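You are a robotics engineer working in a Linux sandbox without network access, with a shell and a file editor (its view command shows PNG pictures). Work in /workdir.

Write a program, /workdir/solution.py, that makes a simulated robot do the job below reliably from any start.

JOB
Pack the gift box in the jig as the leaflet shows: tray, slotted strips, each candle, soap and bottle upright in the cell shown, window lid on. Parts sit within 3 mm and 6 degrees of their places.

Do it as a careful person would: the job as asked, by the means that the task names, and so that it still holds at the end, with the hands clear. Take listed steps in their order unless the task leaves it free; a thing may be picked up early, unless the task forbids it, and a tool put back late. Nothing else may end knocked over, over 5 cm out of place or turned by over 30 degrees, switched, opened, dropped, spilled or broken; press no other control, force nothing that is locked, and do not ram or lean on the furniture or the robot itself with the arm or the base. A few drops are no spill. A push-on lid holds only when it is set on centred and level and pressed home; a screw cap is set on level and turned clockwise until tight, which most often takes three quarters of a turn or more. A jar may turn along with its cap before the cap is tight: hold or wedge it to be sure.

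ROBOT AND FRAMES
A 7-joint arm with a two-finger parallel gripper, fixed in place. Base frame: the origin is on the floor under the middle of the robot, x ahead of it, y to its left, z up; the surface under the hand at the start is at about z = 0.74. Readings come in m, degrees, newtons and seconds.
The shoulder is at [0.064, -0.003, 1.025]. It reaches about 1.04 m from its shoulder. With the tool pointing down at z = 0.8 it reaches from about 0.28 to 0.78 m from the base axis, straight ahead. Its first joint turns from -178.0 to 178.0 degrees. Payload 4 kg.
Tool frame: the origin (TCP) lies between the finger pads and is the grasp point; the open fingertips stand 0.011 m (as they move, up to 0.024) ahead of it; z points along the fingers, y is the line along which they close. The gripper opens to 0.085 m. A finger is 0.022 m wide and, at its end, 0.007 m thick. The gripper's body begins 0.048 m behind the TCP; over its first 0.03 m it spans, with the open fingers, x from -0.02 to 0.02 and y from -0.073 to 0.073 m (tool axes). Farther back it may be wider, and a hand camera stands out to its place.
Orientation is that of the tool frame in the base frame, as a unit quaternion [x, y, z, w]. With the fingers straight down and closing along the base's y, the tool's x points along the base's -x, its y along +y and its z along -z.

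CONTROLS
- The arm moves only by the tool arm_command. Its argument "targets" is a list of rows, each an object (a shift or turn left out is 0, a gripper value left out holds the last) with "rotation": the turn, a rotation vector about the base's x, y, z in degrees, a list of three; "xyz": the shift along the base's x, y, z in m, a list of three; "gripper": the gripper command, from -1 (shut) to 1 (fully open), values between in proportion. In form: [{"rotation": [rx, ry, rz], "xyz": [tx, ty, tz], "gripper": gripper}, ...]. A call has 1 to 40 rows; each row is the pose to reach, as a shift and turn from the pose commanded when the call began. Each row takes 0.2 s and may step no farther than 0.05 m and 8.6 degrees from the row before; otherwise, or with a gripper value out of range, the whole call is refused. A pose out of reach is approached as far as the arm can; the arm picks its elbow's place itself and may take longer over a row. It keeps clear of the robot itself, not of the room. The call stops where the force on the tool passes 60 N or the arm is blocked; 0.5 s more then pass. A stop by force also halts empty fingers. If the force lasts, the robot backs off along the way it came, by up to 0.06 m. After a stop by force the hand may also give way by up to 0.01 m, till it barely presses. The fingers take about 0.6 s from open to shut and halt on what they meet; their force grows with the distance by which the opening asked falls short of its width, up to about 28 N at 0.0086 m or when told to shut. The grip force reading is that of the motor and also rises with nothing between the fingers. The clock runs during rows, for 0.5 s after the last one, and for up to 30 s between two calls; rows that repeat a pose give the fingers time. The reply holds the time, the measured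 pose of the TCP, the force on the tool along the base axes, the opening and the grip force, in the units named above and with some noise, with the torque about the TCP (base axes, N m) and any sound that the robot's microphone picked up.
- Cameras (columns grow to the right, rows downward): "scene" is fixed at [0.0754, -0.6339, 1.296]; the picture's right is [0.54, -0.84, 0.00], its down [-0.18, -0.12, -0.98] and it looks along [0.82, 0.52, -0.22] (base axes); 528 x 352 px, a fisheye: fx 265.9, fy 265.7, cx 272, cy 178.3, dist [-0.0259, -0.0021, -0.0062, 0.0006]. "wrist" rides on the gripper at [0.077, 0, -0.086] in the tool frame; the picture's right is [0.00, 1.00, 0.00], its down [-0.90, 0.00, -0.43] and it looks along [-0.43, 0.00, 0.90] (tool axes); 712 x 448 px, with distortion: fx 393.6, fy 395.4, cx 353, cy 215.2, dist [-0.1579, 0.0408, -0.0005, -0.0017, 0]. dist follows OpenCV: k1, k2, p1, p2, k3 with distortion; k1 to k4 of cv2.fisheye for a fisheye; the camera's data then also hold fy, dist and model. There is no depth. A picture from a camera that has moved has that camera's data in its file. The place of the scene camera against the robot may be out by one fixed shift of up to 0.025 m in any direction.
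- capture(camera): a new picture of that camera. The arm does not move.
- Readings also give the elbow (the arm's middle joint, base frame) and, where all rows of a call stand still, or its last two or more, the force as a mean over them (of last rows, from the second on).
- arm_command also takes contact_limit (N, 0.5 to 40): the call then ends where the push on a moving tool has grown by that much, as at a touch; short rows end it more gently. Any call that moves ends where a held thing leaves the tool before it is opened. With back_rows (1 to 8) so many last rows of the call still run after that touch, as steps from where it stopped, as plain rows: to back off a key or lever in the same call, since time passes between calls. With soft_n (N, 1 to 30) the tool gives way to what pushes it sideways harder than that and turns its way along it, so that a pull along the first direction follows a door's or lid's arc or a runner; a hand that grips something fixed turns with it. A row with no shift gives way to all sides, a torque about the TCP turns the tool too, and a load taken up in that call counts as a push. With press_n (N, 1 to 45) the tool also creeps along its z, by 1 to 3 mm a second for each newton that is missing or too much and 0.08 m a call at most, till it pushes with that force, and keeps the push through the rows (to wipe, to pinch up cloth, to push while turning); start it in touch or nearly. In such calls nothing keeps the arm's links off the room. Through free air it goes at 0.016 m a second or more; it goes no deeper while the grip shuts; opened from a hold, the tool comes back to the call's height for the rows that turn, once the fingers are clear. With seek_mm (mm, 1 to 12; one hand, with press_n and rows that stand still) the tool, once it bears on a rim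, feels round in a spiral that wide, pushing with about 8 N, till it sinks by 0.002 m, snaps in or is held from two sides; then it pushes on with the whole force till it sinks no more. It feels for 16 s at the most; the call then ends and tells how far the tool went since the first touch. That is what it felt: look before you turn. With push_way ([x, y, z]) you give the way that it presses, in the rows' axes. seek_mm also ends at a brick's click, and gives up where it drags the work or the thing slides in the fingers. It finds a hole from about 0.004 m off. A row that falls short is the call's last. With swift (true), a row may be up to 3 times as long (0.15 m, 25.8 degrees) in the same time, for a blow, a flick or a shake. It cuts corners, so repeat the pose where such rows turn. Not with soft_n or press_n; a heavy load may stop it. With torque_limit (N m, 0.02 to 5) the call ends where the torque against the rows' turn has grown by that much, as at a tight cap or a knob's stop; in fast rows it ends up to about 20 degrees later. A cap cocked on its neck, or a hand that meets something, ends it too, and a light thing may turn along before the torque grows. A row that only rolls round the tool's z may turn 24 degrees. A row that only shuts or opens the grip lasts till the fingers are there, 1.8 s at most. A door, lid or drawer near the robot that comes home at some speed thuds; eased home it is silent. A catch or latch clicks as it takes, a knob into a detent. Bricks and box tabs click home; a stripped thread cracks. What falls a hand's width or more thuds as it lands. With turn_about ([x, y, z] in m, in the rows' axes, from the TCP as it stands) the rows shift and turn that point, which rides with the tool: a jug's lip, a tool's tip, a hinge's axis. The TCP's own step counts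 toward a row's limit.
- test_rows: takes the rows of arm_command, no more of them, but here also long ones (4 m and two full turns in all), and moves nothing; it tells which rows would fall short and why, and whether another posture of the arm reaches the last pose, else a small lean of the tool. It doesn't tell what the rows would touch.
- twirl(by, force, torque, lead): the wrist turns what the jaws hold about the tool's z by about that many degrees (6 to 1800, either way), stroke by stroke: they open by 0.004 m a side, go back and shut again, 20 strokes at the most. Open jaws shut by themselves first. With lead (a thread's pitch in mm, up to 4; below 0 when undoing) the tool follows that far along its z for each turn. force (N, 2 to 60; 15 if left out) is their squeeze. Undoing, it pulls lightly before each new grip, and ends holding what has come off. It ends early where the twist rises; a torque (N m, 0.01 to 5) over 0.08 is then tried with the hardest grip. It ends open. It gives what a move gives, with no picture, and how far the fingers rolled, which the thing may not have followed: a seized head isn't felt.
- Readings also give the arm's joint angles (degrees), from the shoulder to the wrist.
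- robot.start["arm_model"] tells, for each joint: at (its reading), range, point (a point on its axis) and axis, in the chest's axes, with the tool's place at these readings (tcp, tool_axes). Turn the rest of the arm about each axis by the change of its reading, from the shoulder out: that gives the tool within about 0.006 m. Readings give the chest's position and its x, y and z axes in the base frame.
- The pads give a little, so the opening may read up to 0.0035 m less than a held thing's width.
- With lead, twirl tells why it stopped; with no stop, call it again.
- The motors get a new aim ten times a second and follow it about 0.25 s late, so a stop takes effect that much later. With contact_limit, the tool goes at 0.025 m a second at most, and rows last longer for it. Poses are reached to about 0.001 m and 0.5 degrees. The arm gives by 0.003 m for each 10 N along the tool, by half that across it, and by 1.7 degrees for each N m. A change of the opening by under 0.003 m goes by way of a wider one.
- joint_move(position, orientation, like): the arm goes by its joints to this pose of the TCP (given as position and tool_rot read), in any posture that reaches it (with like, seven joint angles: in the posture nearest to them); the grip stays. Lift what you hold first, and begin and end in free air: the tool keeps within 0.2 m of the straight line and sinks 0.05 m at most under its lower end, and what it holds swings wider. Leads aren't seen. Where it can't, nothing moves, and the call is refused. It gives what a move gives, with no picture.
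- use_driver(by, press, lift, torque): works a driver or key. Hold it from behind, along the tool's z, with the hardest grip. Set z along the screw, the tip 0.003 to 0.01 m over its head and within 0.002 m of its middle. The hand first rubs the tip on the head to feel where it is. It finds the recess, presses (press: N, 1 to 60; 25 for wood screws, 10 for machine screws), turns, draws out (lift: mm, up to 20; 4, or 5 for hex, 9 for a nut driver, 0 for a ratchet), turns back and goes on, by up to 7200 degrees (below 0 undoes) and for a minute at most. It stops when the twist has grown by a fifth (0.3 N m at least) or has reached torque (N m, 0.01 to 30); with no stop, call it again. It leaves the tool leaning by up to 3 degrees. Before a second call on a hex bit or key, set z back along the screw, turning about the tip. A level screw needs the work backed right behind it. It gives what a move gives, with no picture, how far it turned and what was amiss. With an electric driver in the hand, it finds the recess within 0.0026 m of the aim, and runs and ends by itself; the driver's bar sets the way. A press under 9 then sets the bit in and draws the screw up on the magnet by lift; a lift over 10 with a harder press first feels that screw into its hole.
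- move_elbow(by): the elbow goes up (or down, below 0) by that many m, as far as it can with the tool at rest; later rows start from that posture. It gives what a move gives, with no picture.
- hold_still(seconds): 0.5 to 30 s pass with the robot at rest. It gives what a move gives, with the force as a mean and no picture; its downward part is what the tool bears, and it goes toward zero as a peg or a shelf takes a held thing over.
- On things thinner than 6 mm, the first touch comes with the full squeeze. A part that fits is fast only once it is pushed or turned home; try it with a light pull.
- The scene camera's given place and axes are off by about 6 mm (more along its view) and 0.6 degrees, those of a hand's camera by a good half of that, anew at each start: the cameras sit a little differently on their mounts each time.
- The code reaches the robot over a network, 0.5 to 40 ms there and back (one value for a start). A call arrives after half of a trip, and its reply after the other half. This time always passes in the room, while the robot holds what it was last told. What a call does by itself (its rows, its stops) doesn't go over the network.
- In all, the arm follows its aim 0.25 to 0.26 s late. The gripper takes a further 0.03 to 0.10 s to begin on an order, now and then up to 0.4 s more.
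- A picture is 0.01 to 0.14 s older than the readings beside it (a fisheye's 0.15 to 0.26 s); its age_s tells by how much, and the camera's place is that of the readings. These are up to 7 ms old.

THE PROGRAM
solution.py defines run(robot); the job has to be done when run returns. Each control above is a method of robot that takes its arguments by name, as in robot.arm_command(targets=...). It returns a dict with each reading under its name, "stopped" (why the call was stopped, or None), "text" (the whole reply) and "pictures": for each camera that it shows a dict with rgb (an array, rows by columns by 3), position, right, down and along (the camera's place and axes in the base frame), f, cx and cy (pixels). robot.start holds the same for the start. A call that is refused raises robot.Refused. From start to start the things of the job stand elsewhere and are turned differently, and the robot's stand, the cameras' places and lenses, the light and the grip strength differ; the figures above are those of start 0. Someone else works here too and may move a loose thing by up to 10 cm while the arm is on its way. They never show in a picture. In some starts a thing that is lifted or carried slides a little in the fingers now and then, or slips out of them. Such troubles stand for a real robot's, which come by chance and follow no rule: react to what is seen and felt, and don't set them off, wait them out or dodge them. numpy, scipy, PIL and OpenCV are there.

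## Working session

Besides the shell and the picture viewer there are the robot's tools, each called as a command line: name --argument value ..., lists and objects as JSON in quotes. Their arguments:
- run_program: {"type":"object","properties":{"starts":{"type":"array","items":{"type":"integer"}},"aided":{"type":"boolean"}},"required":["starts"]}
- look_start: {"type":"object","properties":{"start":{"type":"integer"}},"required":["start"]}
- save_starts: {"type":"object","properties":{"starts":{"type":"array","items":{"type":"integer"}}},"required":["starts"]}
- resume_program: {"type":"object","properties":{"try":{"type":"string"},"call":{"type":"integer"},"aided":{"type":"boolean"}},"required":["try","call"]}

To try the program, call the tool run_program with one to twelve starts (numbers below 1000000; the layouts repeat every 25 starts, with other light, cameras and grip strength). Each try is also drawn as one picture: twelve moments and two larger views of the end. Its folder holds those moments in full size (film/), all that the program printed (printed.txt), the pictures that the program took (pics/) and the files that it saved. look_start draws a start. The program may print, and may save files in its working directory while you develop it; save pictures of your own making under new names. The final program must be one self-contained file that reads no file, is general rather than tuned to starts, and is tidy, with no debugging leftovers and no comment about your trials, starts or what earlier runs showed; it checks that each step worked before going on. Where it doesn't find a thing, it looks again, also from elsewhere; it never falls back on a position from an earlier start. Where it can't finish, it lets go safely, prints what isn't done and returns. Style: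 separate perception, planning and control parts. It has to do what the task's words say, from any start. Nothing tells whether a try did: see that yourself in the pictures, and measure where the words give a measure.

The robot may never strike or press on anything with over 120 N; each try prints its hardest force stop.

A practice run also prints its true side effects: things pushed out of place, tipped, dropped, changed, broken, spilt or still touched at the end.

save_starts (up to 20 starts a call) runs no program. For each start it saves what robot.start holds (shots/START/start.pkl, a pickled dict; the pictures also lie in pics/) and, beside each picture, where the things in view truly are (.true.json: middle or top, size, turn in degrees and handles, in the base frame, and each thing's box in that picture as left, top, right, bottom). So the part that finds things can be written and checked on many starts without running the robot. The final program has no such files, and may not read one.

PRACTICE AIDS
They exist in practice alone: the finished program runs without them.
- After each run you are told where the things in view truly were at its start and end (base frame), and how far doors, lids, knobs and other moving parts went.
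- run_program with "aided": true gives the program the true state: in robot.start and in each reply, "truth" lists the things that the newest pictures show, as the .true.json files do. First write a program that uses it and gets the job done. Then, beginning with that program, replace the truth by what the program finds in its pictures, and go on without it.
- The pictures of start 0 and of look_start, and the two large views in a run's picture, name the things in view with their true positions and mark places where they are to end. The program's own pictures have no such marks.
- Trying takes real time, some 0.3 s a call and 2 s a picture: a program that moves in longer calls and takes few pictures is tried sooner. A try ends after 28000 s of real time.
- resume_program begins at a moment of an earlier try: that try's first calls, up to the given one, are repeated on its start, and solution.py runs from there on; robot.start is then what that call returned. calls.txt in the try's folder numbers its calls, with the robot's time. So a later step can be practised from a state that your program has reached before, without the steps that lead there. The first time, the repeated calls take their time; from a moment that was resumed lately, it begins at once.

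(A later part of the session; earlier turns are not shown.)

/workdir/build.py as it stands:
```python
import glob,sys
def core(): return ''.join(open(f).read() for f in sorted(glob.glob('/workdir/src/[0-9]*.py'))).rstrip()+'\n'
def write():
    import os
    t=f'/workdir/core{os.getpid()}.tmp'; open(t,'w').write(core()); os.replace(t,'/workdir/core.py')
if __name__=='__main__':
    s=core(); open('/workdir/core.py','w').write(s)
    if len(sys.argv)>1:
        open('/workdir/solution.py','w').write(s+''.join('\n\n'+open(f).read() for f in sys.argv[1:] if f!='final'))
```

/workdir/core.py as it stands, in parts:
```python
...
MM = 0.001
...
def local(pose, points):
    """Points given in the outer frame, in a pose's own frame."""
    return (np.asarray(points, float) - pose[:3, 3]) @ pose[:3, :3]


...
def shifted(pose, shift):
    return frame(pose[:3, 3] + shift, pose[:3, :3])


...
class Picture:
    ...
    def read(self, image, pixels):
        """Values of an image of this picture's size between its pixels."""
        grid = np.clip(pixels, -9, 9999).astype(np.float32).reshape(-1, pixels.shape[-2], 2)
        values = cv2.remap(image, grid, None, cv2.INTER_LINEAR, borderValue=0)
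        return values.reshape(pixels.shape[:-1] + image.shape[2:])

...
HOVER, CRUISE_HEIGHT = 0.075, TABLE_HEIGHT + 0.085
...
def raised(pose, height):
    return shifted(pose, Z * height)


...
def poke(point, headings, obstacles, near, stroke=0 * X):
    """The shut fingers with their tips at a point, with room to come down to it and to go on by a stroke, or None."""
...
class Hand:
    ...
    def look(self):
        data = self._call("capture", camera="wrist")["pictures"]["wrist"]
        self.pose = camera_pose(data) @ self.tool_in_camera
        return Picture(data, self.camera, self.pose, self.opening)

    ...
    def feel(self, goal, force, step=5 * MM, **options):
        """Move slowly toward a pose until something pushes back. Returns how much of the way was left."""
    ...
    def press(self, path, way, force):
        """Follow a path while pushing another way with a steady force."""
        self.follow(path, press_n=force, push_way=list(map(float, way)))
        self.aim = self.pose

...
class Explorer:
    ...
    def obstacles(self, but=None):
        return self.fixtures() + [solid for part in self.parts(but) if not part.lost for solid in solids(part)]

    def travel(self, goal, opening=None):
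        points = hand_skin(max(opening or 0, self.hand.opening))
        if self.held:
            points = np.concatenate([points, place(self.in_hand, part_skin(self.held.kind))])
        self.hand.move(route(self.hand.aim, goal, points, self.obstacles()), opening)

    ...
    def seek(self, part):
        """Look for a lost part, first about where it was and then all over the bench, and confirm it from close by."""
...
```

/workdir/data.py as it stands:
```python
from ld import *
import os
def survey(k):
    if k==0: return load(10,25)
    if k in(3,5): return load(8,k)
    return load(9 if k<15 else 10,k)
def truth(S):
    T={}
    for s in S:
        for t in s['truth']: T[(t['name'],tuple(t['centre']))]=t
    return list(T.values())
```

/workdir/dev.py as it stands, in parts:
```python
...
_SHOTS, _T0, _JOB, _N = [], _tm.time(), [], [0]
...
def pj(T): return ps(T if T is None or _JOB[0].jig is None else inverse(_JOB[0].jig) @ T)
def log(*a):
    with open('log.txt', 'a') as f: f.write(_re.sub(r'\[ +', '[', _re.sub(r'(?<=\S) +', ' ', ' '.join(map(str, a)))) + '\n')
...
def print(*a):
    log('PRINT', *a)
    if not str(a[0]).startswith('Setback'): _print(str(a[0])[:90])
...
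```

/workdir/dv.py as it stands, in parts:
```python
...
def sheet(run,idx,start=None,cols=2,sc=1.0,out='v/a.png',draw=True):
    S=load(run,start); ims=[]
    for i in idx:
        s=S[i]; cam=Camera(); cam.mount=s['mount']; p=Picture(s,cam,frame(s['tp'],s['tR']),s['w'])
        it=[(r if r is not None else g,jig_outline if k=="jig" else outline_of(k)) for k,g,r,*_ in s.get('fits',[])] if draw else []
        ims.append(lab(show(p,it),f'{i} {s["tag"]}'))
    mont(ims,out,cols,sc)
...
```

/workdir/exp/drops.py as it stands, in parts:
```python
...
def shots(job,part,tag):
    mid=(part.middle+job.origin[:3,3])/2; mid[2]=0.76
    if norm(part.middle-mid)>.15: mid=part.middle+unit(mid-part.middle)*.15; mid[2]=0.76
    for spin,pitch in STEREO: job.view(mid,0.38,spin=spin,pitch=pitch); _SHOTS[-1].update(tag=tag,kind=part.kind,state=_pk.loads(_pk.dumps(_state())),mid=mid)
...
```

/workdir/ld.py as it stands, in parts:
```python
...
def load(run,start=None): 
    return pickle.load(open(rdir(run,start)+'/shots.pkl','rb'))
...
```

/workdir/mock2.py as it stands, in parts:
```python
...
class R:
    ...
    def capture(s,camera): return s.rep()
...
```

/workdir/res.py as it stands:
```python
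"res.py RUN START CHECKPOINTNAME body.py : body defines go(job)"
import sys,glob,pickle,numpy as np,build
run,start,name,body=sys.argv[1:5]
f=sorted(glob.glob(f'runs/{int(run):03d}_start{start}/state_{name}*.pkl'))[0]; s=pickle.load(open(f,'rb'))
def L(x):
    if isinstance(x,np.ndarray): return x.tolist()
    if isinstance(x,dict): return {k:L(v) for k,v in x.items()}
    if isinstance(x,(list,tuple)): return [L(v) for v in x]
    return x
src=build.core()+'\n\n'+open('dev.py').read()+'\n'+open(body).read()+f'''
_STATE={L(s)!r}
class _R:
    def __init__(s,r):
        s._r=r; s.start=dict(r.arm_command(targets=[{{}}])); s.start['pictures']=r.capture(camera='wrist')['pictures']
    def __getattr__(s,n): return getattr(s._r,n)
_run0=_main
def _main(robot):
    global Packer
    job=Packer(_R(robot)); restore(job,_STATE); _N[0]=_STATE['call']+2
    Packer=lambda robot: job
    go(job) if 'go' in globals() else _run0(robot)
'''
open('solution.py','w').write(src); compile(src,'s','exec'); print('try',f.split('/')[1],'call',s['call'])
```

View /workdir/v/a.png

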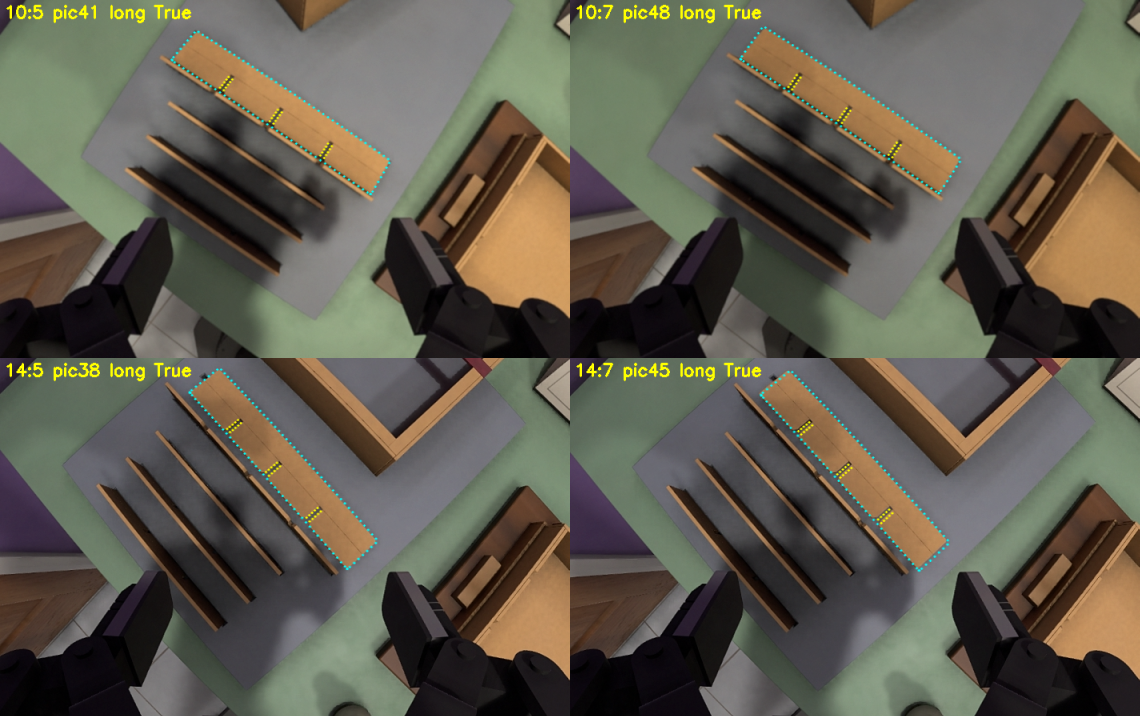

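```bash
cd /workdir && cat t11.py tt.py; python3 t23.py long 12 32 2>&1 | grep "^032_start1[04]\|start1[04]\|^32" | head -30; sed -n 84,112p runs/032_start14/log.txt | cut -c1-190
```

```text
from dv import *
import sys
def pic(s,cast=None):
    cam=Camera(); cam.mount=s['mount']; cam.cast=cast; return Picture(s,cam,frame(s['tp'],s['tR']),s['w'])
def cases(runs,fname,kinds):
  for run in runs:
    for d in sorted(glob.glob(f'runs/{run:03d}_start*')):
        st=int(d.split('start')[1])
        try: S=load(run,st); cast=state(run,'end',st)['cast']
        except Exception: continue
        for i,s in enumerate(S):
            for f in s.get('fits',[]):
                if len(f)==4 and f[3]==fname and f[0] in kinds: yield f'{run}/{st}/{i}',s,pic(s,cast),f
if __name__=='__main__':
  for n,s,p,(k,g,r,_) in cases((21,22,23,25,26),'refit_in_cell',['bottle']):
    T=g if r is None else r
    c=lambda rad,z: np.median(p.read(p.chroma,p.project(place(T,CIRCLE*rad+Z*z))),axis=0).round(2)
    print(n,r is None,c(.005,.06),np.median(p.read(p.rgb,p.project(place(T,CIRCLE*.005+Z*.06))),axis=0).round(0),c(.014,.06))
"tt.py RUN START [kinds]: estimate minus truth, in jig axes"
from dv import *
import sys
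NM={'tray':'kraft tray','long':'long strip','short':'short strip','candle':'green candle','soap':'pink soap','bottle':'oil bottle','lid':'window lid'}
def errs(run,start):
    for i,s in enumerate(load(run,start)):
        for k,g,r,name in s.get('fits',[]):
            if k not in NM or not s['truth']: continue
            p=Part(k,g if r is None else r); T=[t for t in s['truth'] if NM[k].split()[-1] in t['name'] and (k not in STRIP_LENGTH or k in t['name'])]
            if not T: continue
            t=min(T,key=lambda t:norm(p.middle-t['centre']))
            yield i,s,k,name,r,(p.middle-t['centre'])@s['jig'][:3,:3]*1000,t,p
if __name__=='__main__':
    for i,s,k,name,r,e,t,p in errs(int(sys.argv[1]),int(sys.argv[2])):
        if not sys.argv[3:] or k in sys.argv[3:]: print(i,s['tag'].split('>')[-1],name,k,'NONE' if r is None else '',e.round(1),'true',(local(s['jig'],t['centre'])*1000).round(1),'tilt',t['tilt'],round(tilt(p.pose),1))
32/9/41 long [-220.  -51.    1.] tilt 84 | None | 23.0 w36/50 lift0 [89.  1. 42.] t90 5s | shove [-190.  -81.   -1.] [-30.  30.   0.] 0s
32/9/48 long [129.   0.  21.] tilt 123 | None | None 5s | shove [ 147. -125.   11.] [12. 44. -0.] 0s
32/9/55 long [142.  20.   0.] tilt 40 | None | None 9s | shove [113. 119.   0.] [ 31. -31.  -0.] 0s
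32/9/62 long [152.  19.   4.] tilt 19 | 6.1 w3/34 lift18 [-2. 28.  4.] t0 | None 1s | shove [ 120. -100.    4.] [12. 43. -0.] 0s
32/10/41 long [-303.  -38.    3.] tilt 80 | None | 23.4 w36/50 lift0 [87.  1. 42.] t90 6s | shove [-184.  -18.   -0.] [-41.  11.  -0.] 2s
32/10/48 long [-304.  -38.    2.] tilt 90 | None | None 6s | shove [-186.  -18.    2.] [-40.  11.   0.] 1s
32/10/55 long [-326.  -36.   -0.] tilt 90 | None | 23.6 w36/50 lift0 [86.  1. 41.] t90 5s | shove [-206.  -16.   -0.] [-40.  11.   0.] 1s
32/10/62 long [-326.  -36.   -0.] tilt 90 | None | 23.0 w36/50 lift0 [87.  1. 41.] t90 5s | shove [-205.  -17.   -0.] [-40.  11.   0.] 1s
32/10/69 long [-326.  -37.   -0.] tilt 90 | None | 22.9 w36/50 lift0 [87.  1. 41.] t90 5s | shove [-205.  -17.   -0.] [-40.  11.   0.] 1s
32/10/76 long [-331.  -36.   -0.] tilt 90 | None | 23.2 w36/50 lift0 [87.  1. 41.] t90 5s | shove [-443.  -77.    0.] [29. 29. -0.] 0s
32/14/38 long [-321.  -52.   -0.] tilt 90 | None | 28.0 w36/50 lift0 [87.  0. 42.] t90 3s | shove [-199.  -64.   -0.] [-36.  20.  -0.] 0s
32/14/45 long [-319.  -50.   -0.] tilt 90 | None | 25.1 w36/50 lift0 [-88.  -1.  42.] t90 4s | shove [-197.  -63.   -0.] [-36.  21.   0.] 0s
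32/14/52 long [-342.  -46.   -0.] tilt 90 | None | None 4s | shove [-221.  -58.   -0.] [-36.  21.   0.] 0s
32/14/59 long [-355.  -46.   -0.] tilt 90 | None | None 4s | shove [-233.  -58.   -0.] [-36.  21.   0.] 0s
32/14/66 long [-362.  -43.   -0.] tilt 90 | None | None 3s | shove [-241.  -55.   -0.] [-36.  21.  -0.] 0s
32/14/73 long [-374.  -40.    2.] tilt 97 | None | None 3s | shove [-252.  -54.    3.] [-37.  21.   0.] 0s
32/17/50 long [-101.  -33.   41.] tilt 90 | None | 22.2 w36/50 lift0 [89.  0. 42.] t90 4s | shove [-227.  -67.    6.] [53. 14.  0.] 0s
32/17/57 long [ 19. -29.  41.] tilt 11 | 0.3 w3/18 lift0 [ 1. 28.  4.] t0 | None 0s | shove [143. -62.  41.] [-47.  13.   0.] 0s
    find_part tray [245.6 115.2 26.1] yaw 110.69 lean [-12.03 18.16] moved [9.5 -41.2 -59.6] [23.5 -2.1 1.8] 0.23/191 0.30/253 0.26/82 0.49/239 0.38/312 0.38/312
#68 t131 pack_tray>measure_jig>travel n7 e[5.3 1.5 2. ] 0.3 p[65.4 6.2 171.7] F[-0.1 0.1 0.4] M[0.02 -0.03 -0.03] w85.1 
#69 PIC 28 pack_tray>measure_jig
    refit_jig jig [-0.8 -0.2 0. ] yaw 0.03 lean [0. -0.] moved [-0.8 -0.2 0. ] [0. -0. 0.] 0.99/90
#70 t134 pack_tray>fetch>travel n12 e[2.9 -3.6 3.2] 0.4 p[182.3 142.9 168.7] F[-0.1 0.6 0.8] M[0.03 0.02 -0. ] w22.2 
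TAKE tray [246.4 115.3 26.1] yaw 110.66 lean [-12.02 18.17] tilt 22 w3/22 lift0 slant26
#71 t135 pack_tray>fetch>take n3 e[1. -3.6 2.2] 0.4 p[183.2 141. 122.2] F[-0.8 0.4 -0.6] M[-0.02 -0.01 0.01] w22.2 
#72 t137 pack_tray>fetch>take>feel n6 e[2.6 -4.3 2.7] 0.4 p[172.5 139.1 96.2] F[0.6 0.3 0.6] M[0.03 -0. -0. ] w22.2 
#73 t138 pack_tray>fetch>take>settle n1 e[0.3 0.9 -0.2] 0.3 p[177.7 138.5 96.4] F[-0.1 0.6 0.2] M[0.01 0. -0.03] w22.2 
#74 t138 pack_tray>fetch>take>grip n1 e[0.3 -0.4 0. ] 0.0 p[177.3 138.7 96.6] F[0.9 1.1 -0.4] M[0.01 0. -0.03] w3.1 
#75 t142 pack_tray>carry>bring>travel n17 e[-0.7 -0. -0.9] 0.2 p[-38.8 -79.3 124.2] F[-0. 0.6 0.3] M[0.07 0.03 -0.04] w3.1 
#76 PIC 29 pack_tray>carry
    refit_held tray [1.3 -0.9 75.4] yaw 179.89 lean [0.05 0.31] moved [-1.1 0.6 0. ] [-0. -0. -0.2] 0.88/66 0.89/67 0.61/47 0.92/67 0.61/45
#77 t144 pack_tray>lower_onto n3 e[-0.3 -1.1 0.5] 0.2 p[-40.5 -79.9 64.8] F[-0. -0.2 1.3] M[0.02 -0. 0.02] w3.1 
#78 t145 pack_tray>lower_onto>settle n1 e[0.1 -0.6 -0.8] 0.3 p[-40.4 -79.6 66.1] F[-0.1 -0.3 0.6] M[0.05 -0.01 0.02] w3.1 
#79 t145 pack_tray>lower_onto>settle n1 e[0.4 0.4 -0.5] 0.5 p[-40.8 -78.5 66.1] F[-0.2 1. 0.6] M[0.03 0.02 0. ] w3.1 
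#80 t147 pack_tray>lower_onto>feel n3 e[2.4 1.2 -4.3] 0.3 p[-41.4 -77.6 57.2] F[-0.3 -0.9 -0.2] M[-0.01 -0.06 0.03] w3.1 STOP row 3: touch 
#81 t148 pack_tray>lower_onto>press n4 e[-0.9 -0.3 1.7] 0.6 p[-41.1 -77.9 55.3] F[-1.2 -1.7 -3.2] M[-0.1 0.1 0.02] w3.1 
#82 t149 pack_tray>lower_onto>press n4 e[0. -0.2 0.8] 0.3 p[-39.6 -78.1 54.6] F[0.1 -1. -0.5] M[-0.06 0.01 0.03] w3.1 
#83 t151 pack_tray>lower_onto>press n4 e[-0.8 -0.4 2.5] 0.1 p[-39.7 -78.5 52. ] F[0.5 -3.5 -0.9] M[-0.06 0.07 -0.06] w3.1 
#84 t152 pack_tray>lower_onto>feel n2 e[3.3 -0.5 -7.2] 0.5 p[-40.3 -79. 48.5] F[-0.6 -2.1 -1. ] M[-0.18 0.07 -0.09] w3.5 STOP row 2: touch 
#85 t153 pack_tray>release>grip n1 e[-0.3 -0.1 1.3] 0.5 p[-40.5 -79.1 47.2] F[-0.3 0.9 0.1] M[0.02 -0.01 0.02] w15.8 
#86 t154 pack_tray>release n4 e[1.5 -1.6 -1. ] 0.5 p[-41.4 -80.6 124.9] F[0.1 0.8 -1. ] M[-0.03 0.05 0.02] w15.8 
#87 t156 pack_tray>measure_tray>measure_jig>travel n5 e[1.3 -1.2 -0.2] 0.6 p[69.6 -8.9 172.4] F[-0.6 -0.3 -1. ] M[-0.01 0.01 0.01] w85.4 
#88 PIC 30 pack_tray>measure_tray>measure_jig
    refit_jig jig [-0. 0.2 -0. ] yaw -0.04 lean [-0. 0.] moved [-0. 0.2 -0. ] [-0. 0. -0.] 1.00/100
    refit tray [-0.5 -0.2 -0.4] yaw 0.13 lean [0.37 -0.02] moved [-0.5 -0.2 -0.4] [0.4 -0. 0.1] 0.00/0 0.96/151 0.63/151 0.63/151
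CHECKPOINT s05 88 real 246
#89 t159 pack_strip>fetch>travel n13 e[0.5 -4.1 0.3] 0.5 p[-364.7 -49.7 105.7] F[-0.3 0. -1. ] M[0.08 -0.04 0.01] w18.1 
```

```bash
cd /workdir && cat src/20_things.py; cat dv.py
```

```text
# ======================================================================================
# Perception: the jig, the tray, the strips and the lid
# ======================================================================================

SLIDING = slack(10, 10, 0.03, 0.02, 0.02, 2)
# For each of the jig's blocks, the middle of its outer side, the way out of that side and the way along it.
BLOCKS = ([(s * BLOCK_OUTER[0] * X, s * X, Y) for s in (-1, 1)]
          + [(s * BLOCK_OUTER[1] * Y + t * BLOCK_SPREAD * X, s * Y, X) for s, t in product((-1, 1), (-1, 1))])


def board_outline(eye):
    return rectangle(JIG_HALF, -JIG_BEVEL, "brown")


def jig_outline(eye):
    edges = [edge for edge in board_outline(eye) if (eye - edge.points[0]) @ edge.outward[0] < 0]
    for middle, out, run in BLOCKS:
        top = middle + BLOCK_HEIGHT * Z
        edges.append(line(top - run * BLOCK_HALF_LENGTH * 0.9, top + run * BLOCK_HALF_LENGTH * 0.9, out, "bright"))
        for side in (-run, run):
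            corner = top + side * BLOCK_HALF_LENGTH
            edges.append(line(corner - out * 0.002, corner - out * 0.011, side, "bright", 3 * MM))
    return edges


def find_jig(pictures):
    """The jig, with its x to the robot's right and its y away from the robot, or None."""
    grid = ground_grid((0.45, 0.2), 0.65, TABLE_HEIGHT + JIG_THICKNESS, 6 * MM)
    layers = [(evidence(pictures, "jig", grid), slab(JIG_HALF, 0.2, 0)),
              (evidence(pictures, "brown", grid), slab(JIG_HALF, 0.02, 0.02))]
    (score, pose), = search(layers, grid, 0.21, np.arange(0, 180, 3))
    if score < 0.4:
        return None
    if pose[:2, 1] @ pose[:2, 3] < 0:
        pose = pose @ flat((0, 0, 0), 180)
    fit = fit_edges(pose, board_outline, pictures, 12 * MM, slack(10, 10, 3, 0.5, 0.5, 3))
    return fit.pose if fit.support > 0.4 else None


def calibrate_on_jig(jig, pictures):
    """Fit the jig and the camera's mount together to pictures taken from several sides."""
    rough = fit_edges(level(jig, TABLE_HEIGHT + JIG_THICKNESS), board_outline, pictures, 14 * MM, SLIDING, calibrate=True)
    return fit_edges(rough.pose, jig_outline, pictures, 2 * MM, SLIDING, calibrate=True)


def refit_jig(guess, pictures):
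    fit = fit_edges(level(guess, TABLE_HEIGHT + JIG_THICKNESS), board_outline, pictures, 8 * MM, SLIDING)
    return fit.pose if fit.support > 0.55 else None


def tray_silhouette(eye):
    return silhouette([box(TRAY_HALF, 0, TRAY_STEP), box(RIM_OUTER, TRAY_STEP, TRAY_HEIGHT)], eye, "brown")


def tray_rim(eye, spacing=6 * MM):
    """Both edges of the rim's top, which is lit better than the walls below it."""
    edges = rectangle(RIM_OUTER, TRAY_HEIGHT, "bright", spacing=spacing)
    for edge in rectangle(RIM_INNER, TRAY_HEIGHT, "bright", inward=True, spacing=spacing):
        if (eye - edge.points[0]) @ edge.outward[0] > 0.1 * eye[2]:
            edges.append(some(edge, np.abs(np.abs(edge.points[:, 1]) - CELL / 2) > 6 * MM))
    return edges


def tray_outline(eye):
    return tray_silhouette(eye) + tray_rim(eye)


def refine_tray(guess, pictures, reach):
    """The silhouette guides best on the bench, and the rim on the jig, which is brown too."""
    roughs = [fit_edges(guess, outline, pictures, reach, slack(10, 10, 5, 3, 3, 4)) for outline in (tray_silhouette, tray_rim)]
    return max((fit_edges(rough.pose, tray_outline, pictures, 1.5 * MM, slack(3, 3, 3, 2, 2, 2)) for rough in roughs),
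               key=lambda fit: fit.count)


def find_tray(pictures, near, within):
    grid = ground_grid(near, within + 0.15, TABLE_HEIGHT + MAT_THICKNESS + TRAY_HEIGHT, 5 * MM)
    layers = [(evidence(pictures, "kraft", grid), slab(RIM_OUTER, 0.2, 0.02))]
    fits = [refine_tray(shifted(pose, -TRAY_HEIGHT * Z), pictures, 12 * MM)
            for score, pose in search(layers, grid, 0.17, np.arange(0, 180, 3), keep=2) if score > 0.35]
    return best_fit(fits)


def best_fit(fits, support=0.5, count=30):
    return max((fit for fit in fits if fit.support > support and fit.count > count), key=lambda fit: fit.count, default=None)


def strip_outline(kind, buried=0.0):
    """Edges of a strip whose lowest `buried` is hidden."""
    half = np.array([STRIP_LENGTH[kind], STRIP_THICKNESS]) / 2

    def outline(eye):
        edges = silhouette([box(half, buried, STRIP_HEIGHT)], eye, "brown", 4 * MM)
        edges = [edge for edge in edges if not buried or edge.points[:, 2].max() > buried + MM]
        creases = rectangle(half, STRIP_HEIGHT, "bright")
        return edges + [edge for edge in creases if (eye - edge.points[0]) @ edge.outward[0] > 0 and eye[2] > STRIP_HEIGHT]
    return outline


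RACK = ["short"] * 3 + ["long"] * 2


def refine_standing_strip(kind, guess, pictures, reach):
    return fit_edges(guess, strip_outline(kind, PAD_THICKNESS - STRIP_FOOT), pictures, reach, slack(5, 4, 0.5, 2, 0.3, 2))


def find_rack(pictures, jig):
    """The poses of the five strips that stand in the pad, from near to far, or None."""
    def pattern(x, y):
        wanted = np.zeros(x.shape, int)
        for index, kind in enumerate(RACK):
            off, end = np.abs(y - (index - 2) * STRIP_PITCH), np.abs(x) - STRIP_LENGTH[kind] / 2
            wanted += (off < 2.5 * MM) & (end < 0)
            wanted -= (off < 2.5 * MM) & (end > 4 * MM) & (end < 0.03) | (np.abs(off - 0.014) < 2 * MM) & (end < 0)
        return wanted

    foot = TABLE_HEIGHT + STRIP_FOOT
    grid = ground_grid(place(jig, (-0.33, -0.08, 0)), 0.27, foot + 0.7 * STRIP_HEIGHT, 2.5 * MM)
    yaws = bearing(jig[:3, 0]) + np.arange(-20, 20.1, 1.5)
    (score, rack), = search([(evidence(pictures, "brown", grid, strict=False), pattern)], grid, 0.16, yaws)
    rack[2, 3] = foot
    fits = [refine_standing_strip(kind, rack @ frame((index - 2) * STRIP_PITCH * Y), pictures, 6 * MM)
            for index, kind in enumerate(RACK)]
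    return [fit.pose for fit in fits] if score > 0.25 and all(fit.support > 0.3 for fit in fits) else None


def lid_silhouette(eye):
    return silhouette([box(LID_HALF, 0, LID_HEIGHT)], eye, "brown")


def lid_outline(eye):
    edges = lid_silhouette(eye) + rectangle(LID_HALF - LID_FRAME, LID_HEIGHT, "bright", inward=True)
    edges += [edge for edge in rectangle(LID_HALF, LID_HEIGHT, "bright") if (eye - edge.points[0]) @ edge.outward[0] > 0]
    edges = [some(edge, np.abs(edge.points[:, 0]) > RIBBON_HALF + 3 * MM) for edge in edges]
    for across, along in product((-1, 1), (-1, 1)):
        start = np.array([across * RIBBON_HALF, along * 0.025, LID_HEIGHT])
        edges.append(line(start, start + along * 0.055 * Y, across * X, "ribbon"))
    return edges


def refine_lid(guess, pictures, reach):
    rough = fit_edges(guess, lid_silhouette, pictures, reach, slack(10, 10, 5, 3, 3, 4))
    return fit_edges(rough.pose, lid_outline, pictures, 2.5 * MM, slack(3, 3, 3, 2, 2, 2))


def find_lid(pictures, near, within):
    def ribbon(x, y):
        return (outside(x, y, (RIBBON_HALF, LID_HALF[1])) < 0).astype(int)

    grid = ground_grid(near, within + 0.15, TABLE_HEIGHT + PAD_THICKNESS + LID_HEIGHT, 4 * MM)
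    layers = [(evidence(pictures, "kraft", grid, strict=False), slab(LID_HALF, LID_FRAME, 0.02)),
              (evidence(pictures, "ribbon", grid, strict=False), ribbon)]
    fits = [refine_lid(shifted(pose, -LID_HEIGHT * Z), pictures, 12 * MM)
            for score, pose in search(layers, grid, 0.17, np.arange(0, 180, 3), keep=2) if score > 0.15]
    return best_fit(fits, support=0.4)


import build,os,pickle,time
build.write()
from core import *
import core
from data import *
np.set_printoptions(precision=4,suppress=True,linewidth=170)
def pics(S,cam=None):
    cam=cam or Camera(); out=[]
    for s in S:
        p=Picture(s,cam,frame(s['tp'],s['tR']),s['w']); p.tag=s['tag']; out.append(p)
    return out
def show(p,items=(),sc=1,mask=False,gain=1.3):
    im=cv2.resize(np.clip(p.rgb[...,::-1]*gain,0,255).astype(np.uint8),None,fx=sc,fy=sc,interpolation=cv2.INTER_CUBIC)
    if mask:
        cs,_=cv2.findContours(cv2.resize(p.free.astype(np.uint8),None,fx=sc,fy=sc,interpolation=0),cv2.RETR_LIST,cv2.CHAIN_APPROX_SIMPLE); cv2.drawContours(im,cs,-1,(255,255,0))
    for pose,outline in items:
        for e in outline(local(pose,p.eye)):
            if not len(e.points): continue
            for u,v in p.project(place(pose,e.points)):
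                if 0<=u<712 and 0<=v<448: cv2.circle(im,(int(((u+.5)*sc-.5)*16),int(((v+.5)*sc-.5)*16)),14,(0,255,255) if e.look=='bright' else (255,255,0),-1,cv2.LINE_AA,4)
    return im
def crop(im,p,X,r,sc=1):
    u,v=(p.project(np.array(X))*sc).astype(int); r=int(r*sc)
    return cv2.getRectSubPix(im,(2*r,2*r),(float(u),float(v)))
def scene(k):
    P=pics(survey(k)); f=f'/workdir/v/cal{k}.pkl'
    if os.path.exists(f): P[0].camera.mount,jig=pickle.load(open(f,'rb'))
    else:
        jig=calibrate_on_jig(find_jig(P[:1]),[p for p in P if p.tag in('first','jig')]).pose; pickle.dump((P[0].camera.mount,jig),open(f,'wb'))
    return P,jig
def ps(T): return f'{T[:3,3].round(4)} yaw {bearing(T[:3,0]):.2f} tilt {tilt(T):.2f}'
def dimfit(cases,deform,names,reach=0.002,pslack=None,prior=0.002):
    "cases: (pose,outline,pictures); deform(own,d)"
    n=len(names); N=np.eye(n)/prior**2; g=np.zeros(n); med=[]
    for pose,outline,P in cases:
        M=[(p,match_edges(p,pose,outline(local(pose,p.eye)),reach)) for p in P]; M=[(p,x) for p,x in M if x]
        if not M: continue
        def res(v):
            T=nudged(pose,v[:6]); return np.concatenate([((p.project(place(T,deform(own,v[6:])))-px)*nn).sum(1)[ok] for p,(own,px,nn,ok) in M])
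        v=np.zeros(6+n); r=res(v); J=np.column_stack([(res(v+1e-6*e)-r)/1e-6 for e in np.eye(6+n)]); w=1/(1+(r/0.8)**2)
        A=J.T@(J*w[:,None]); b=J.T@(w*r); A[:6,:6]+=np.diag(1/(pslack if pslack is not None else slack(5,5,5,3,3,3))**2); Ai=np.linalg.inv(A[:6,:6])
        N+=A[6:,6:]-A[6:,:6]@Ai@A[:6,6:]; g+=b[6:]-A[6:,:6]@Ai@b[:6]; med.append(np.median(np.abs(r)))
    C=np.linalg.inv(N); d=-C@g
    print(' '.join(f'{a} {x*1e3:+.2f}±{e*1e3:.2f}' for a,x,e in zip(names,d,np.sqrt(np.diag(C)))),'med',np.median(med).round(2)); return d
def sheet(run,idx,start=None,cols=2,sc=1.0,out='v/a.png',draw=True):
    S=load(run,start); ims=[]
    for i in idx:
        s=S[i]; cam=Camera(); cam.mount=s['mount']; p=Picture(s,cam,frame(s['tp'],s['tR']),s['w'])
        it=[(r if r is not None else g,jig_outline if k=="jig" else outline_of(k)) for k,g,r,*_ in s.get('fits',[])] if draw else []
        ims.append(lab(show(p,it),f'{i} {s["tag"]}'))
    mont(ims,out,cols,sc)
def state(run,name='end',start=None): return pickle.load(open(glob.glob(rdir(run,start)+f'/state_{name}*.pkl')[0],'rb'))
```

```bash
cd /workdir && python3 tt.py 32 14 | head -14; python3 - <<'E'
from dv import *
sheet(32,[30,32],14,cols=1,sc=1.6)
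E
```

```text
15 spot refit tray  [-1.2  1.1 -1.8] true [379.4 163.   12. ] tilt 0 0.9
18 seek find_part tray  [-0.5 -0.3 -0.9] true [69.1 38.2 47. ] tilt 14 13.8
21 seek find_part tray  [-1.1 -0.1 -0.5] true [69.1 38.2 47. ] tilt 14 13.8
24 seek find_part tray  [-0.9 -0.2 -0.2] true [253.6 119.3  45. ] tilt 22 21.6
27 seek find_part tray  [-1.8 -0.  -0.4] true [253.6 119.3  45. ] tilt 22 21.8
29 carry refit_held tray  [-0.6 -1.  -0.6] true [ 2.1  0.1 96. ] tilt 0 0.3
30 measure_jig refit tray  [-0.6 -0.1 -0.4] true [ 0.1  0.  20. ] tilt 0 0.4
31 spot refit long  [-0.8 -0.7 -0.5] true [-325.6  -48.1    8. ] tilt 0 0.3
32 carry refit_held long  [-0.7 -1.2 -0.9] true [-0.1 27.9 97. ] tilt 0 0.2
32 carry refit_rim tray  [-0.6 -0.4 -0.1] true [ 0.1 -0.1 20. ] tilt 0 0.1
35 seek find_part long  [-0.2  0.7  0.7] true [-319.6  -52.    -1. ] tilt 90 90.0
38 seek find_part long  [-1.3 -0.4  0.7] true [-319.6  -52.    -1. ] tilt 90 90.0
39 measure_jig refit tray  [-1.1 -0.3  0.1] true [ 1.1 -1.1 20. ] tilt 0 0.3
42 seek find_part long  [-0.3  0.3  0.5] true [-319.8  -50.3   -1. ] tilt 90 90.0
```

View /workdir/v/a.png

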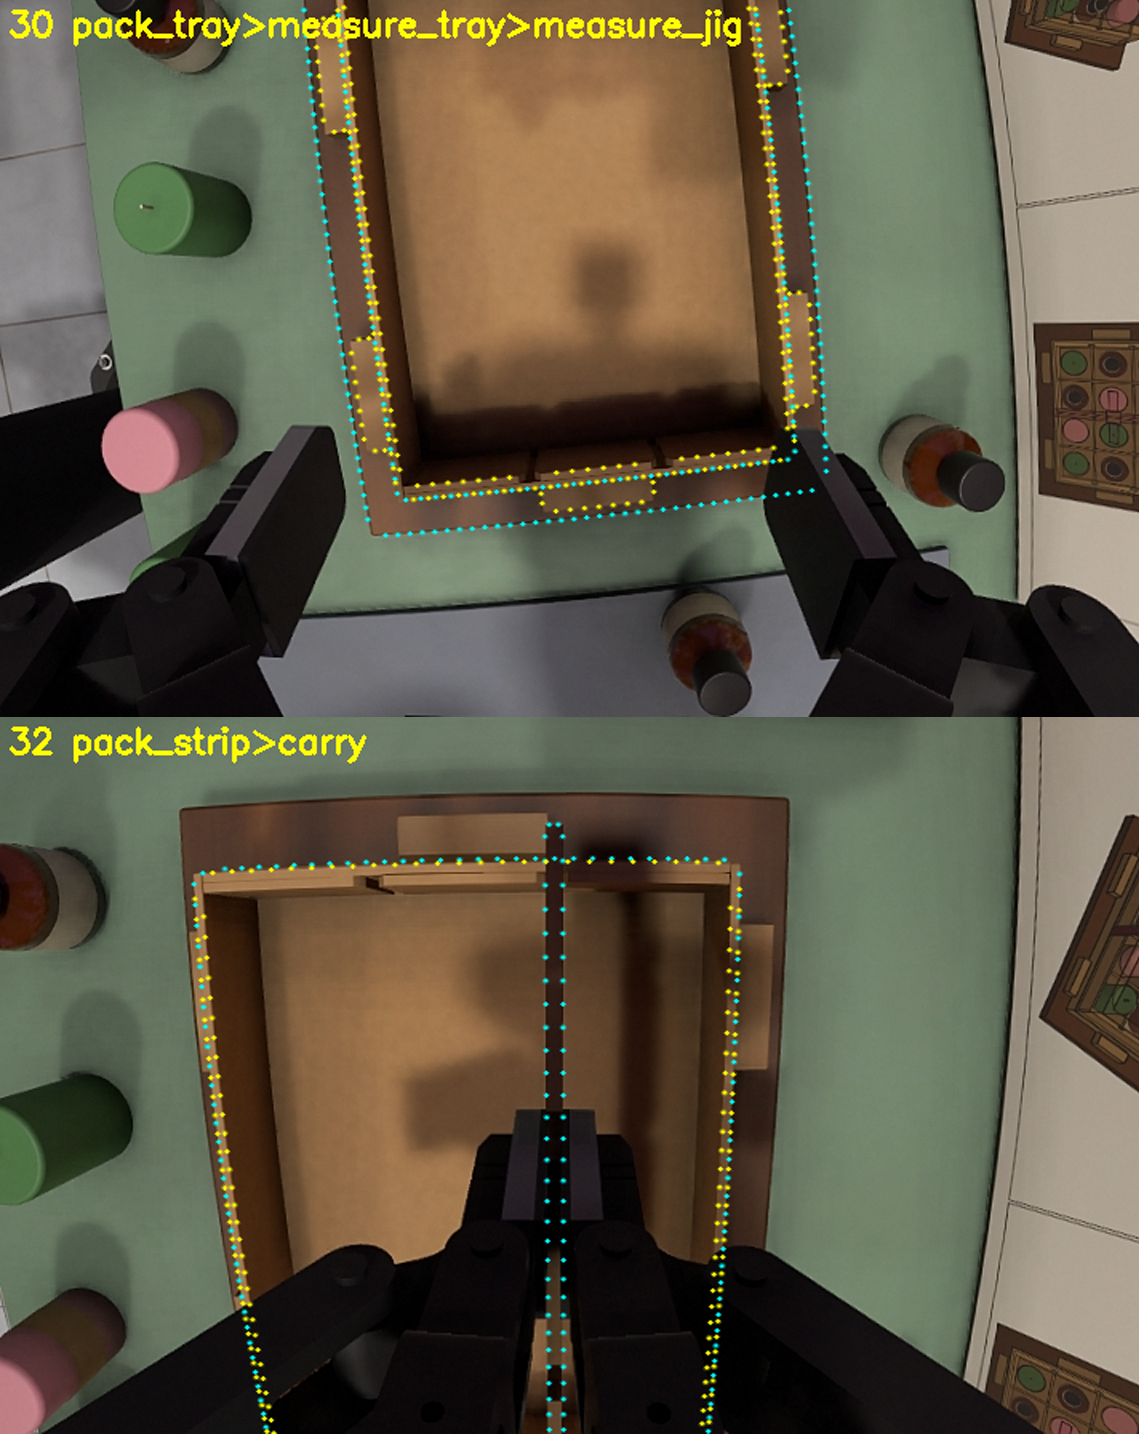

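```bash
cd /workdir && sed -n 98,112p runs/032_start14/calls.txt | cut -c1-160; cp solution.py v/sol032.py; cat > solution.py <<'E'
import numpy as np
def run(robot):
    for cam in ('wrist','scene'):
        r=robot.capture(camera=cam)
    print(r['position'] if 'position' in r else '', [ (t['name'],t['centre'],t.get('yaw'),t.get('tilt')) for t in r['truth'] if 'long' in t['name'] or 'tray' in t['name'] or 'jig' in t['name']])
E
```

```text
98 169.1 s arm_command
99 170.4 s arm_command
100 171.1 s arm_command
101 171.9 s arm_command
102 172.6 s arm_command
103 173.3 s arm_command
104 174.1 s arm_command
105 175.2 s arm_command
106 177.8 s arm_command
107 179.7 s arm_command
108 180.4 s arm_command
109 181.6 s arm_command
110 182.5 s arm_command
111 183.5 s arm_command
112 184.4 s arm_command
```

resume_program --try "032_start14" --call 109 --aided true

```text
start 14: the program ran to its end; ended at 182 s after 2 calls; force stops 0; side effects: gift long1 is still touched; picture: runs/033_start14/film.png
truly, at the start (base frame, m): kraft tray middle [0.789, -0.192, 0.766], turned 151.0 degrees; long strip middle [0.549, 0.517, 0.762], turned -93.0 degrees; long strip middle [0.582, 0.515, 0.762], turned -93.0 degrees; short strip middle [0.45, 0.523, 0.762], turned -93.0 degrees; short strip middle [0.483, 0.521, 0.762], turned -93.0 degrees; short strip middle [0.516, 0.519, 0.762], turned -93.0 degrees; green candle middle [0.458, 0.208, 0.766], turned -88.0 degrees; oil bottle middle [0.789, 0.057, 0.77], turned 137.0 degrees; pink soap middle [0.597, -0.243, 0.773], turned -171.0 degrees; green candle middle [0.431, 0.04, 0.766], turned 37.0 degrees; oil bottle middle [0.458, 0.297, 0.77], turned 95.0 degrees; pink soap middle [0.448, -0.217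, 0.773], turned -106.0 degrees; green candle middle [0.591, -0.184, 0.772], turned -5.0 degrees; oil bottle middle [0.672, -0.016, 0.776], turned 111.0 degrees; pink soap middle [0.435, 0.108, 0.767], turned -161.0 degrees; green candle middle [0.512, -0.24, 0.772], turned 2.0 degrees
truly, at the end (base frame, m): kraft tray middle [0.629, 0.189, 0.774], turned -90.0 degrees; long strip middle [0.549, 0.517, 0.762], turned -93.0 degrees; long strip middle [0.655, 0.189, 0.794], turned -89.0 degrees; short strip middle [0.45, 0.523, 0.762], turned -93.0 degrees; short strip middle [0.483, 0.521, 0.762], turned -93.0 degrees; short strip middle [0.516, 0.519, 0.762], turned -93.0 degrees; green candle middle [0.458, 0.208, 0.766], turned -88.0 degrees; oil bottle middle [0.789, 0.057, 0.77], turned 137.0 degrees; pink soap middle [0.597, -0.243, 0.773], turned -171.0 degrees; green candle middle [0.431, 0.04, 0.766], turned 37.0 degrees; oil bottle middle [0.458, 0.297, 0.77], turned 95.0 degrees; pink soap middle [0.448, -0.217, 0.773], turned -106.0 degrees; green candle middle [0.591, -0.184, 0.772], turned -5.0 degrees; oil bottle middle [0.672, -0.016, 0.776], turned 111.0 degrees; pink soap middle [0.435, 0.108, 0.767], turned -161.0 degrees; green candle middle [0.512, -0.24, 0.772], turned 2.0 degrees
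 [('kraft tray', [0.629, 0.189, 0.774], -90.0, 0), ('long strip', [0.549, 0.517, 0.762], -93.0, 0), ('long strip', [0.655, 0.189, 0.794], -89.0, 9)]
```

```bash
cd /workdir && grep -n "^#.*recover>seek\|TAKE\|^#.*fetch>take" runs/032_start14/log.txt | sed -n 22,45p | cut -c1-150; python3 - <<'E'
from dv import *
S=load(32,14)
for i,s in enumerate(S):
    if 'state' in s: print(i,s['call'],s['kind'])
E
```

```text
72:#57 PIC 22 recover>seek
73:#58 t111 recover>seek>travel n14 e[-0.1 -4.6 -0.3] 0.6 p[196.5 -29.4 278.8] F[0.3 0.4 -0.4] M[0.02 0.03 0.01] w85.1 
74:#59 PIC 23 recover>seek
75:#60 t114 recover>seek>travel n14 e[-3.2 -2.2 1.1] 0.6 p[277. 65.6 296.1] F[-0.2 0.1 0.1] M[0.02 0.02 -0.01] w85.1 
76:#61 PIC 24 recover>seek
78:#62 t118 recover>seek>travel n4 e[-4.6 -1.5 0.8] 0.7 p[275.6 91. 226.6] F[0.2 -1.2 0.6] M[-0.02 0.01 0. ] w85.1 
79:#63 PIC 25 recover>seek
80:#64 t122 recover>seek>travel n14 e[-0.2 -5.7 0.2] 0.4 p[238.2 19.9 201.3] F[-0.7 -0.2 0.8] M[-0.02 -0.03 -0.01] w85.1 
81:#65 PIC 26 recover>seek
82:#66 t125 recover>seek>travel n14 e[4.4 -0.3 -0.2] 0.6 p[216.2 96.2 225.7] F[0.4 0.2 0.5] M[0.01 -0.01 0.02] w85.1 
83:#67 PIC 27 recover>seek
89:TAKE tray [246.4 115.3 26.1] yaw 110.66 lean [-12.02 18.17] tilt 22 w3/22 lift0 slant26
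90:#71 t135 pack_tray>fetch>take n3 e[1. -3.6 2.2] 0.4 p[183.2 141. 122.2] F[-0.8 0.4 -0.6] M[-0.02 -0.01 0.01] w22.2 
91:#72 t137 pack_tray>fetch>take>feel n6 e[2.6 -4.3 2.7] 0.4 p[172.5 139.1 96.2] F[0.6 0.3 0.6] M[0.03 -0. -0. ] w22.2 
92:#73 t138 pack_tray>fetch>take>settle n1 e[0.3 0.9 -0.2] 0.3 p[177.7 138.5 96.4] F[-0.1 0.6 0.2] M[0.01 0. -0.03] w22.2 
93:#74 t138 pack_tray>fetch>take>grip n1 e[0.3 -0.4 0. ] 0.0 p[177.3 138.7 96.6] F[0.9 1.1 -0.4] M[0.01 0. -0.03] w3.1 
115:TAKE long [-326.4 -48.7 -10.5] yaw 176.61 lean [0.31 -0.12] tilt 0 w3/18 lift0 slant15
116:#91 t160 pack_strip>fetch>take n3 e[-0.3 -1.2 2.4] 0.5 p[-364.4 -48. 56.4] F[-0.8 0. 0.3] M[-0.02 -0.01 -0.01] w18.1 
117:#92 t162 pack_strip>fetch>take>feel n6 e[-0.5 1.3 0.9] 0.5 p[-363.6 -45.4 29.8] F[0.7 -0.3 -0.4] M[-0.01 -0.01 -0.03] w18.1 
118:#93 t163 pack_strip>fetch>take>grip n1 e[0.1 -0.2 0.1] 0.0 p[-363.7 -45.6 29.7] F[-0.6 -1.2 -0.3] M[0. -0.01 -0.02] w2.8 
159:#128 t204 recover>seek>travel n8 e[0.1 -6.3 10.7] 0.7 p[-336.9 -141.6 280.3] F[0.4 0.5 -0.4] M[0. 0.01 0. ] w85.2 
163:#130 t206 recover>seek>travel n2 e[-0.8 -0.5 0.4] 0.5 p[-339.2 -139.6 291.7] F[0.8 0.2 0. ] M[0.04 -0. 0. ] w85.2 
164:#131 PIC 33 recover>seek
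165:#132 t209 recover>seek>travel n14 e[-1.8 1. 1.4] 0.3 p[-234. -134.8 276.5] F[-0.1 -0.1 -0.9] M[-0.02 -0.04 -0. ] w85.2 
18 44 tray
21 50 tray
24 61 tray
27 67 tray
35 135 long
38 141 long
42 154 long
45 160 long
49 175 long
52 181 long
56 196 long
59 202 long
63 217 long
66 223 long
70 238 long
73 244 long
77 259 long
80 265 long
84 280 long
87 286 long
```

```bash
cd /workdir && python3 - <<'E'
s=open('res.py').read()
s=s.replace("f=sorted(glob.glob(f'runs/{int(run):03d}_start{start}/state_{name}*.pkl'))[0]; s=pickle.load(open(f,'rb'))",
"""if name.isdigit():
    f=f'runs/{int(run):03d}_start{start}/shots.pkl'; sh=pickle.load(open(f,'rb'))[int(name)]; s=dict(sh['state'],call=sh['call'],step=5)
else:
    f=sorted(glob.glob(f'runs/{int(run):03d}_start{start}/state_{name}*.pkl'))[0]; s=pickle.load(open(f,'rb'))""")
s=s.replace("open(body).read()","''.join(open(b).read()+'\\n' for b in sys.argv[4:])")
open('res.py','w').write(s)
E
cat > exp/drag.py <<'E'
def go(job):
    hand=job.hand; part=next(s for s in job.strips if s.lost)
    job.seek(part)
    def truth():
        hand.look(); log('TRUTH',[ ((local(job.jig,t['centre'])*1000).round(0),t.get('yaw'),t['tilt']) for t in _SHOTS[-1]['truth'] if 'long' in t['name']])
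    for force,pitch in ((3,0),(8,0),(15,0)):
        ob=job.obstacles(but=part)
        tool=poke(part.middle+Z*3*MM+job.jig[:3,1]*4*MM,range(0,360,15),ob,hand.aim)
        log('poke',pj(tool))
        job.travel(raised(tool,HOVER),0.0); truth()
        hand.go(raised(tool,0.02)); hand.feel(raised(tool,-8*MM),2.0)
        hand.press([hand.aim]*3,-Z,force)
        hand.press([shifted(hand.aim,job.jig[:3,1]*k*2*MM) for k in range(1,6)],-Z,force)
        hand.go(raised(hand.aim,HOVER)); truth()
E
python3 res.py 32 14 38 exp/drag.py
```

```text
try 032_start14 call 141
```

resume_program --try "032_start14" --call 141 --aided true

```text
start 14: the program ran to its end; ended at 270 s after 37 calls; force stops 0; side effects: none; picture: runs/034_start14/film.png
truly, at the start (base frame, m): kraft tray middle [0.789, -0.192, 0.766], turned 151.0 degrees; long strip middle [0.549, 0.517, 0.762], turned -93.0 degrees; long strip middle [0.582, 0.515, 0.762], turned -93.0 degrees; short strip middle [0.45, 0.523, 0.762], turned -93.0 degrees; short strip middle [0.483, 0.521, 0.762], turned -93.0 degrees; short strip middle [0.516, 0.519, 0.762], turned -93.0 degrees; green candle middle [0.458, 0.208, 0.766], turned -88.0 degrees; oil bottle middle [0.789, 0.057, 0.77], turned 137.0 degrees; pink soap middle [0.597, -0.243, 0.773], turned -171.0 degrees; green candle middle [0.431, 0.04, 0.766], turned 37.0 degrees; oil bottle middle [0.458, 0.297, 0.77], turned 95.0 degrees; pink soap middle [0.448, -0.217, 0.773], turned -106.0 degrees; green candle middle [0.591, -0.184, 0.772], turned -5.0 degrees; oil bottle middle [0.672, -0.016, 0.776], turned 111.0 degrees; pink soap middle [0.435, 0.108, 0.767], turned -161.0 degrees; green candle middle [0.512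, -0.24, 0.772], turned 2.0 degrees
truly, at the end (base frame, m): kraft tray middle [0.627, 0.188, 0.774], turned -90.0 degrees; long strip middle [0.549, 0.517, 0.762], turned -93.0 degrees; long strip middle [0.571, 0.518, 0.753], turned -94.0 degrees; short strip middle [0.45, 0.523, 0.762], turned -93.0 degrees; short strip middle [0.483, 0.521, 0.762], turned -93.0 degrees; short strip middle [0.516, 0.519, 0.762], turned -93.0 degrees; green candle middle [0.458, 0.208, 0.766], turned -88.0 degrees; oil bottle middle [0.789, 0.057, 0.77], turned 137.0 degrees; pink soap middle [0.597, -0.243, 0.773], turned -171.0 degrees; green candle middle [0.431, 0.04, 0.766], turned 37.0 degrees; oil bottle middle [0.458, 0.297, 0.77], turned 95.0 degrees; pink soap middle [0.448, -0.217, 0.773], turned -106.0 degrees; green candle middle [0.591, -0.184, 0.772], turned -5.0 degrees; oil bottle middle [0.672, -0.016, 0.776], turned 111.0 degrees; pink soap middle [0.435, 0.108, 0.767], turned -161.0 degrees; green candle middle [0.512, -0.24, 0.772], turned 2.0 degrees
n.py", line 1760, in move
    raise Trouble(f"a move ended early ({self.stopped})")
<run_path>.Trouble: a move ended early (None)
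```

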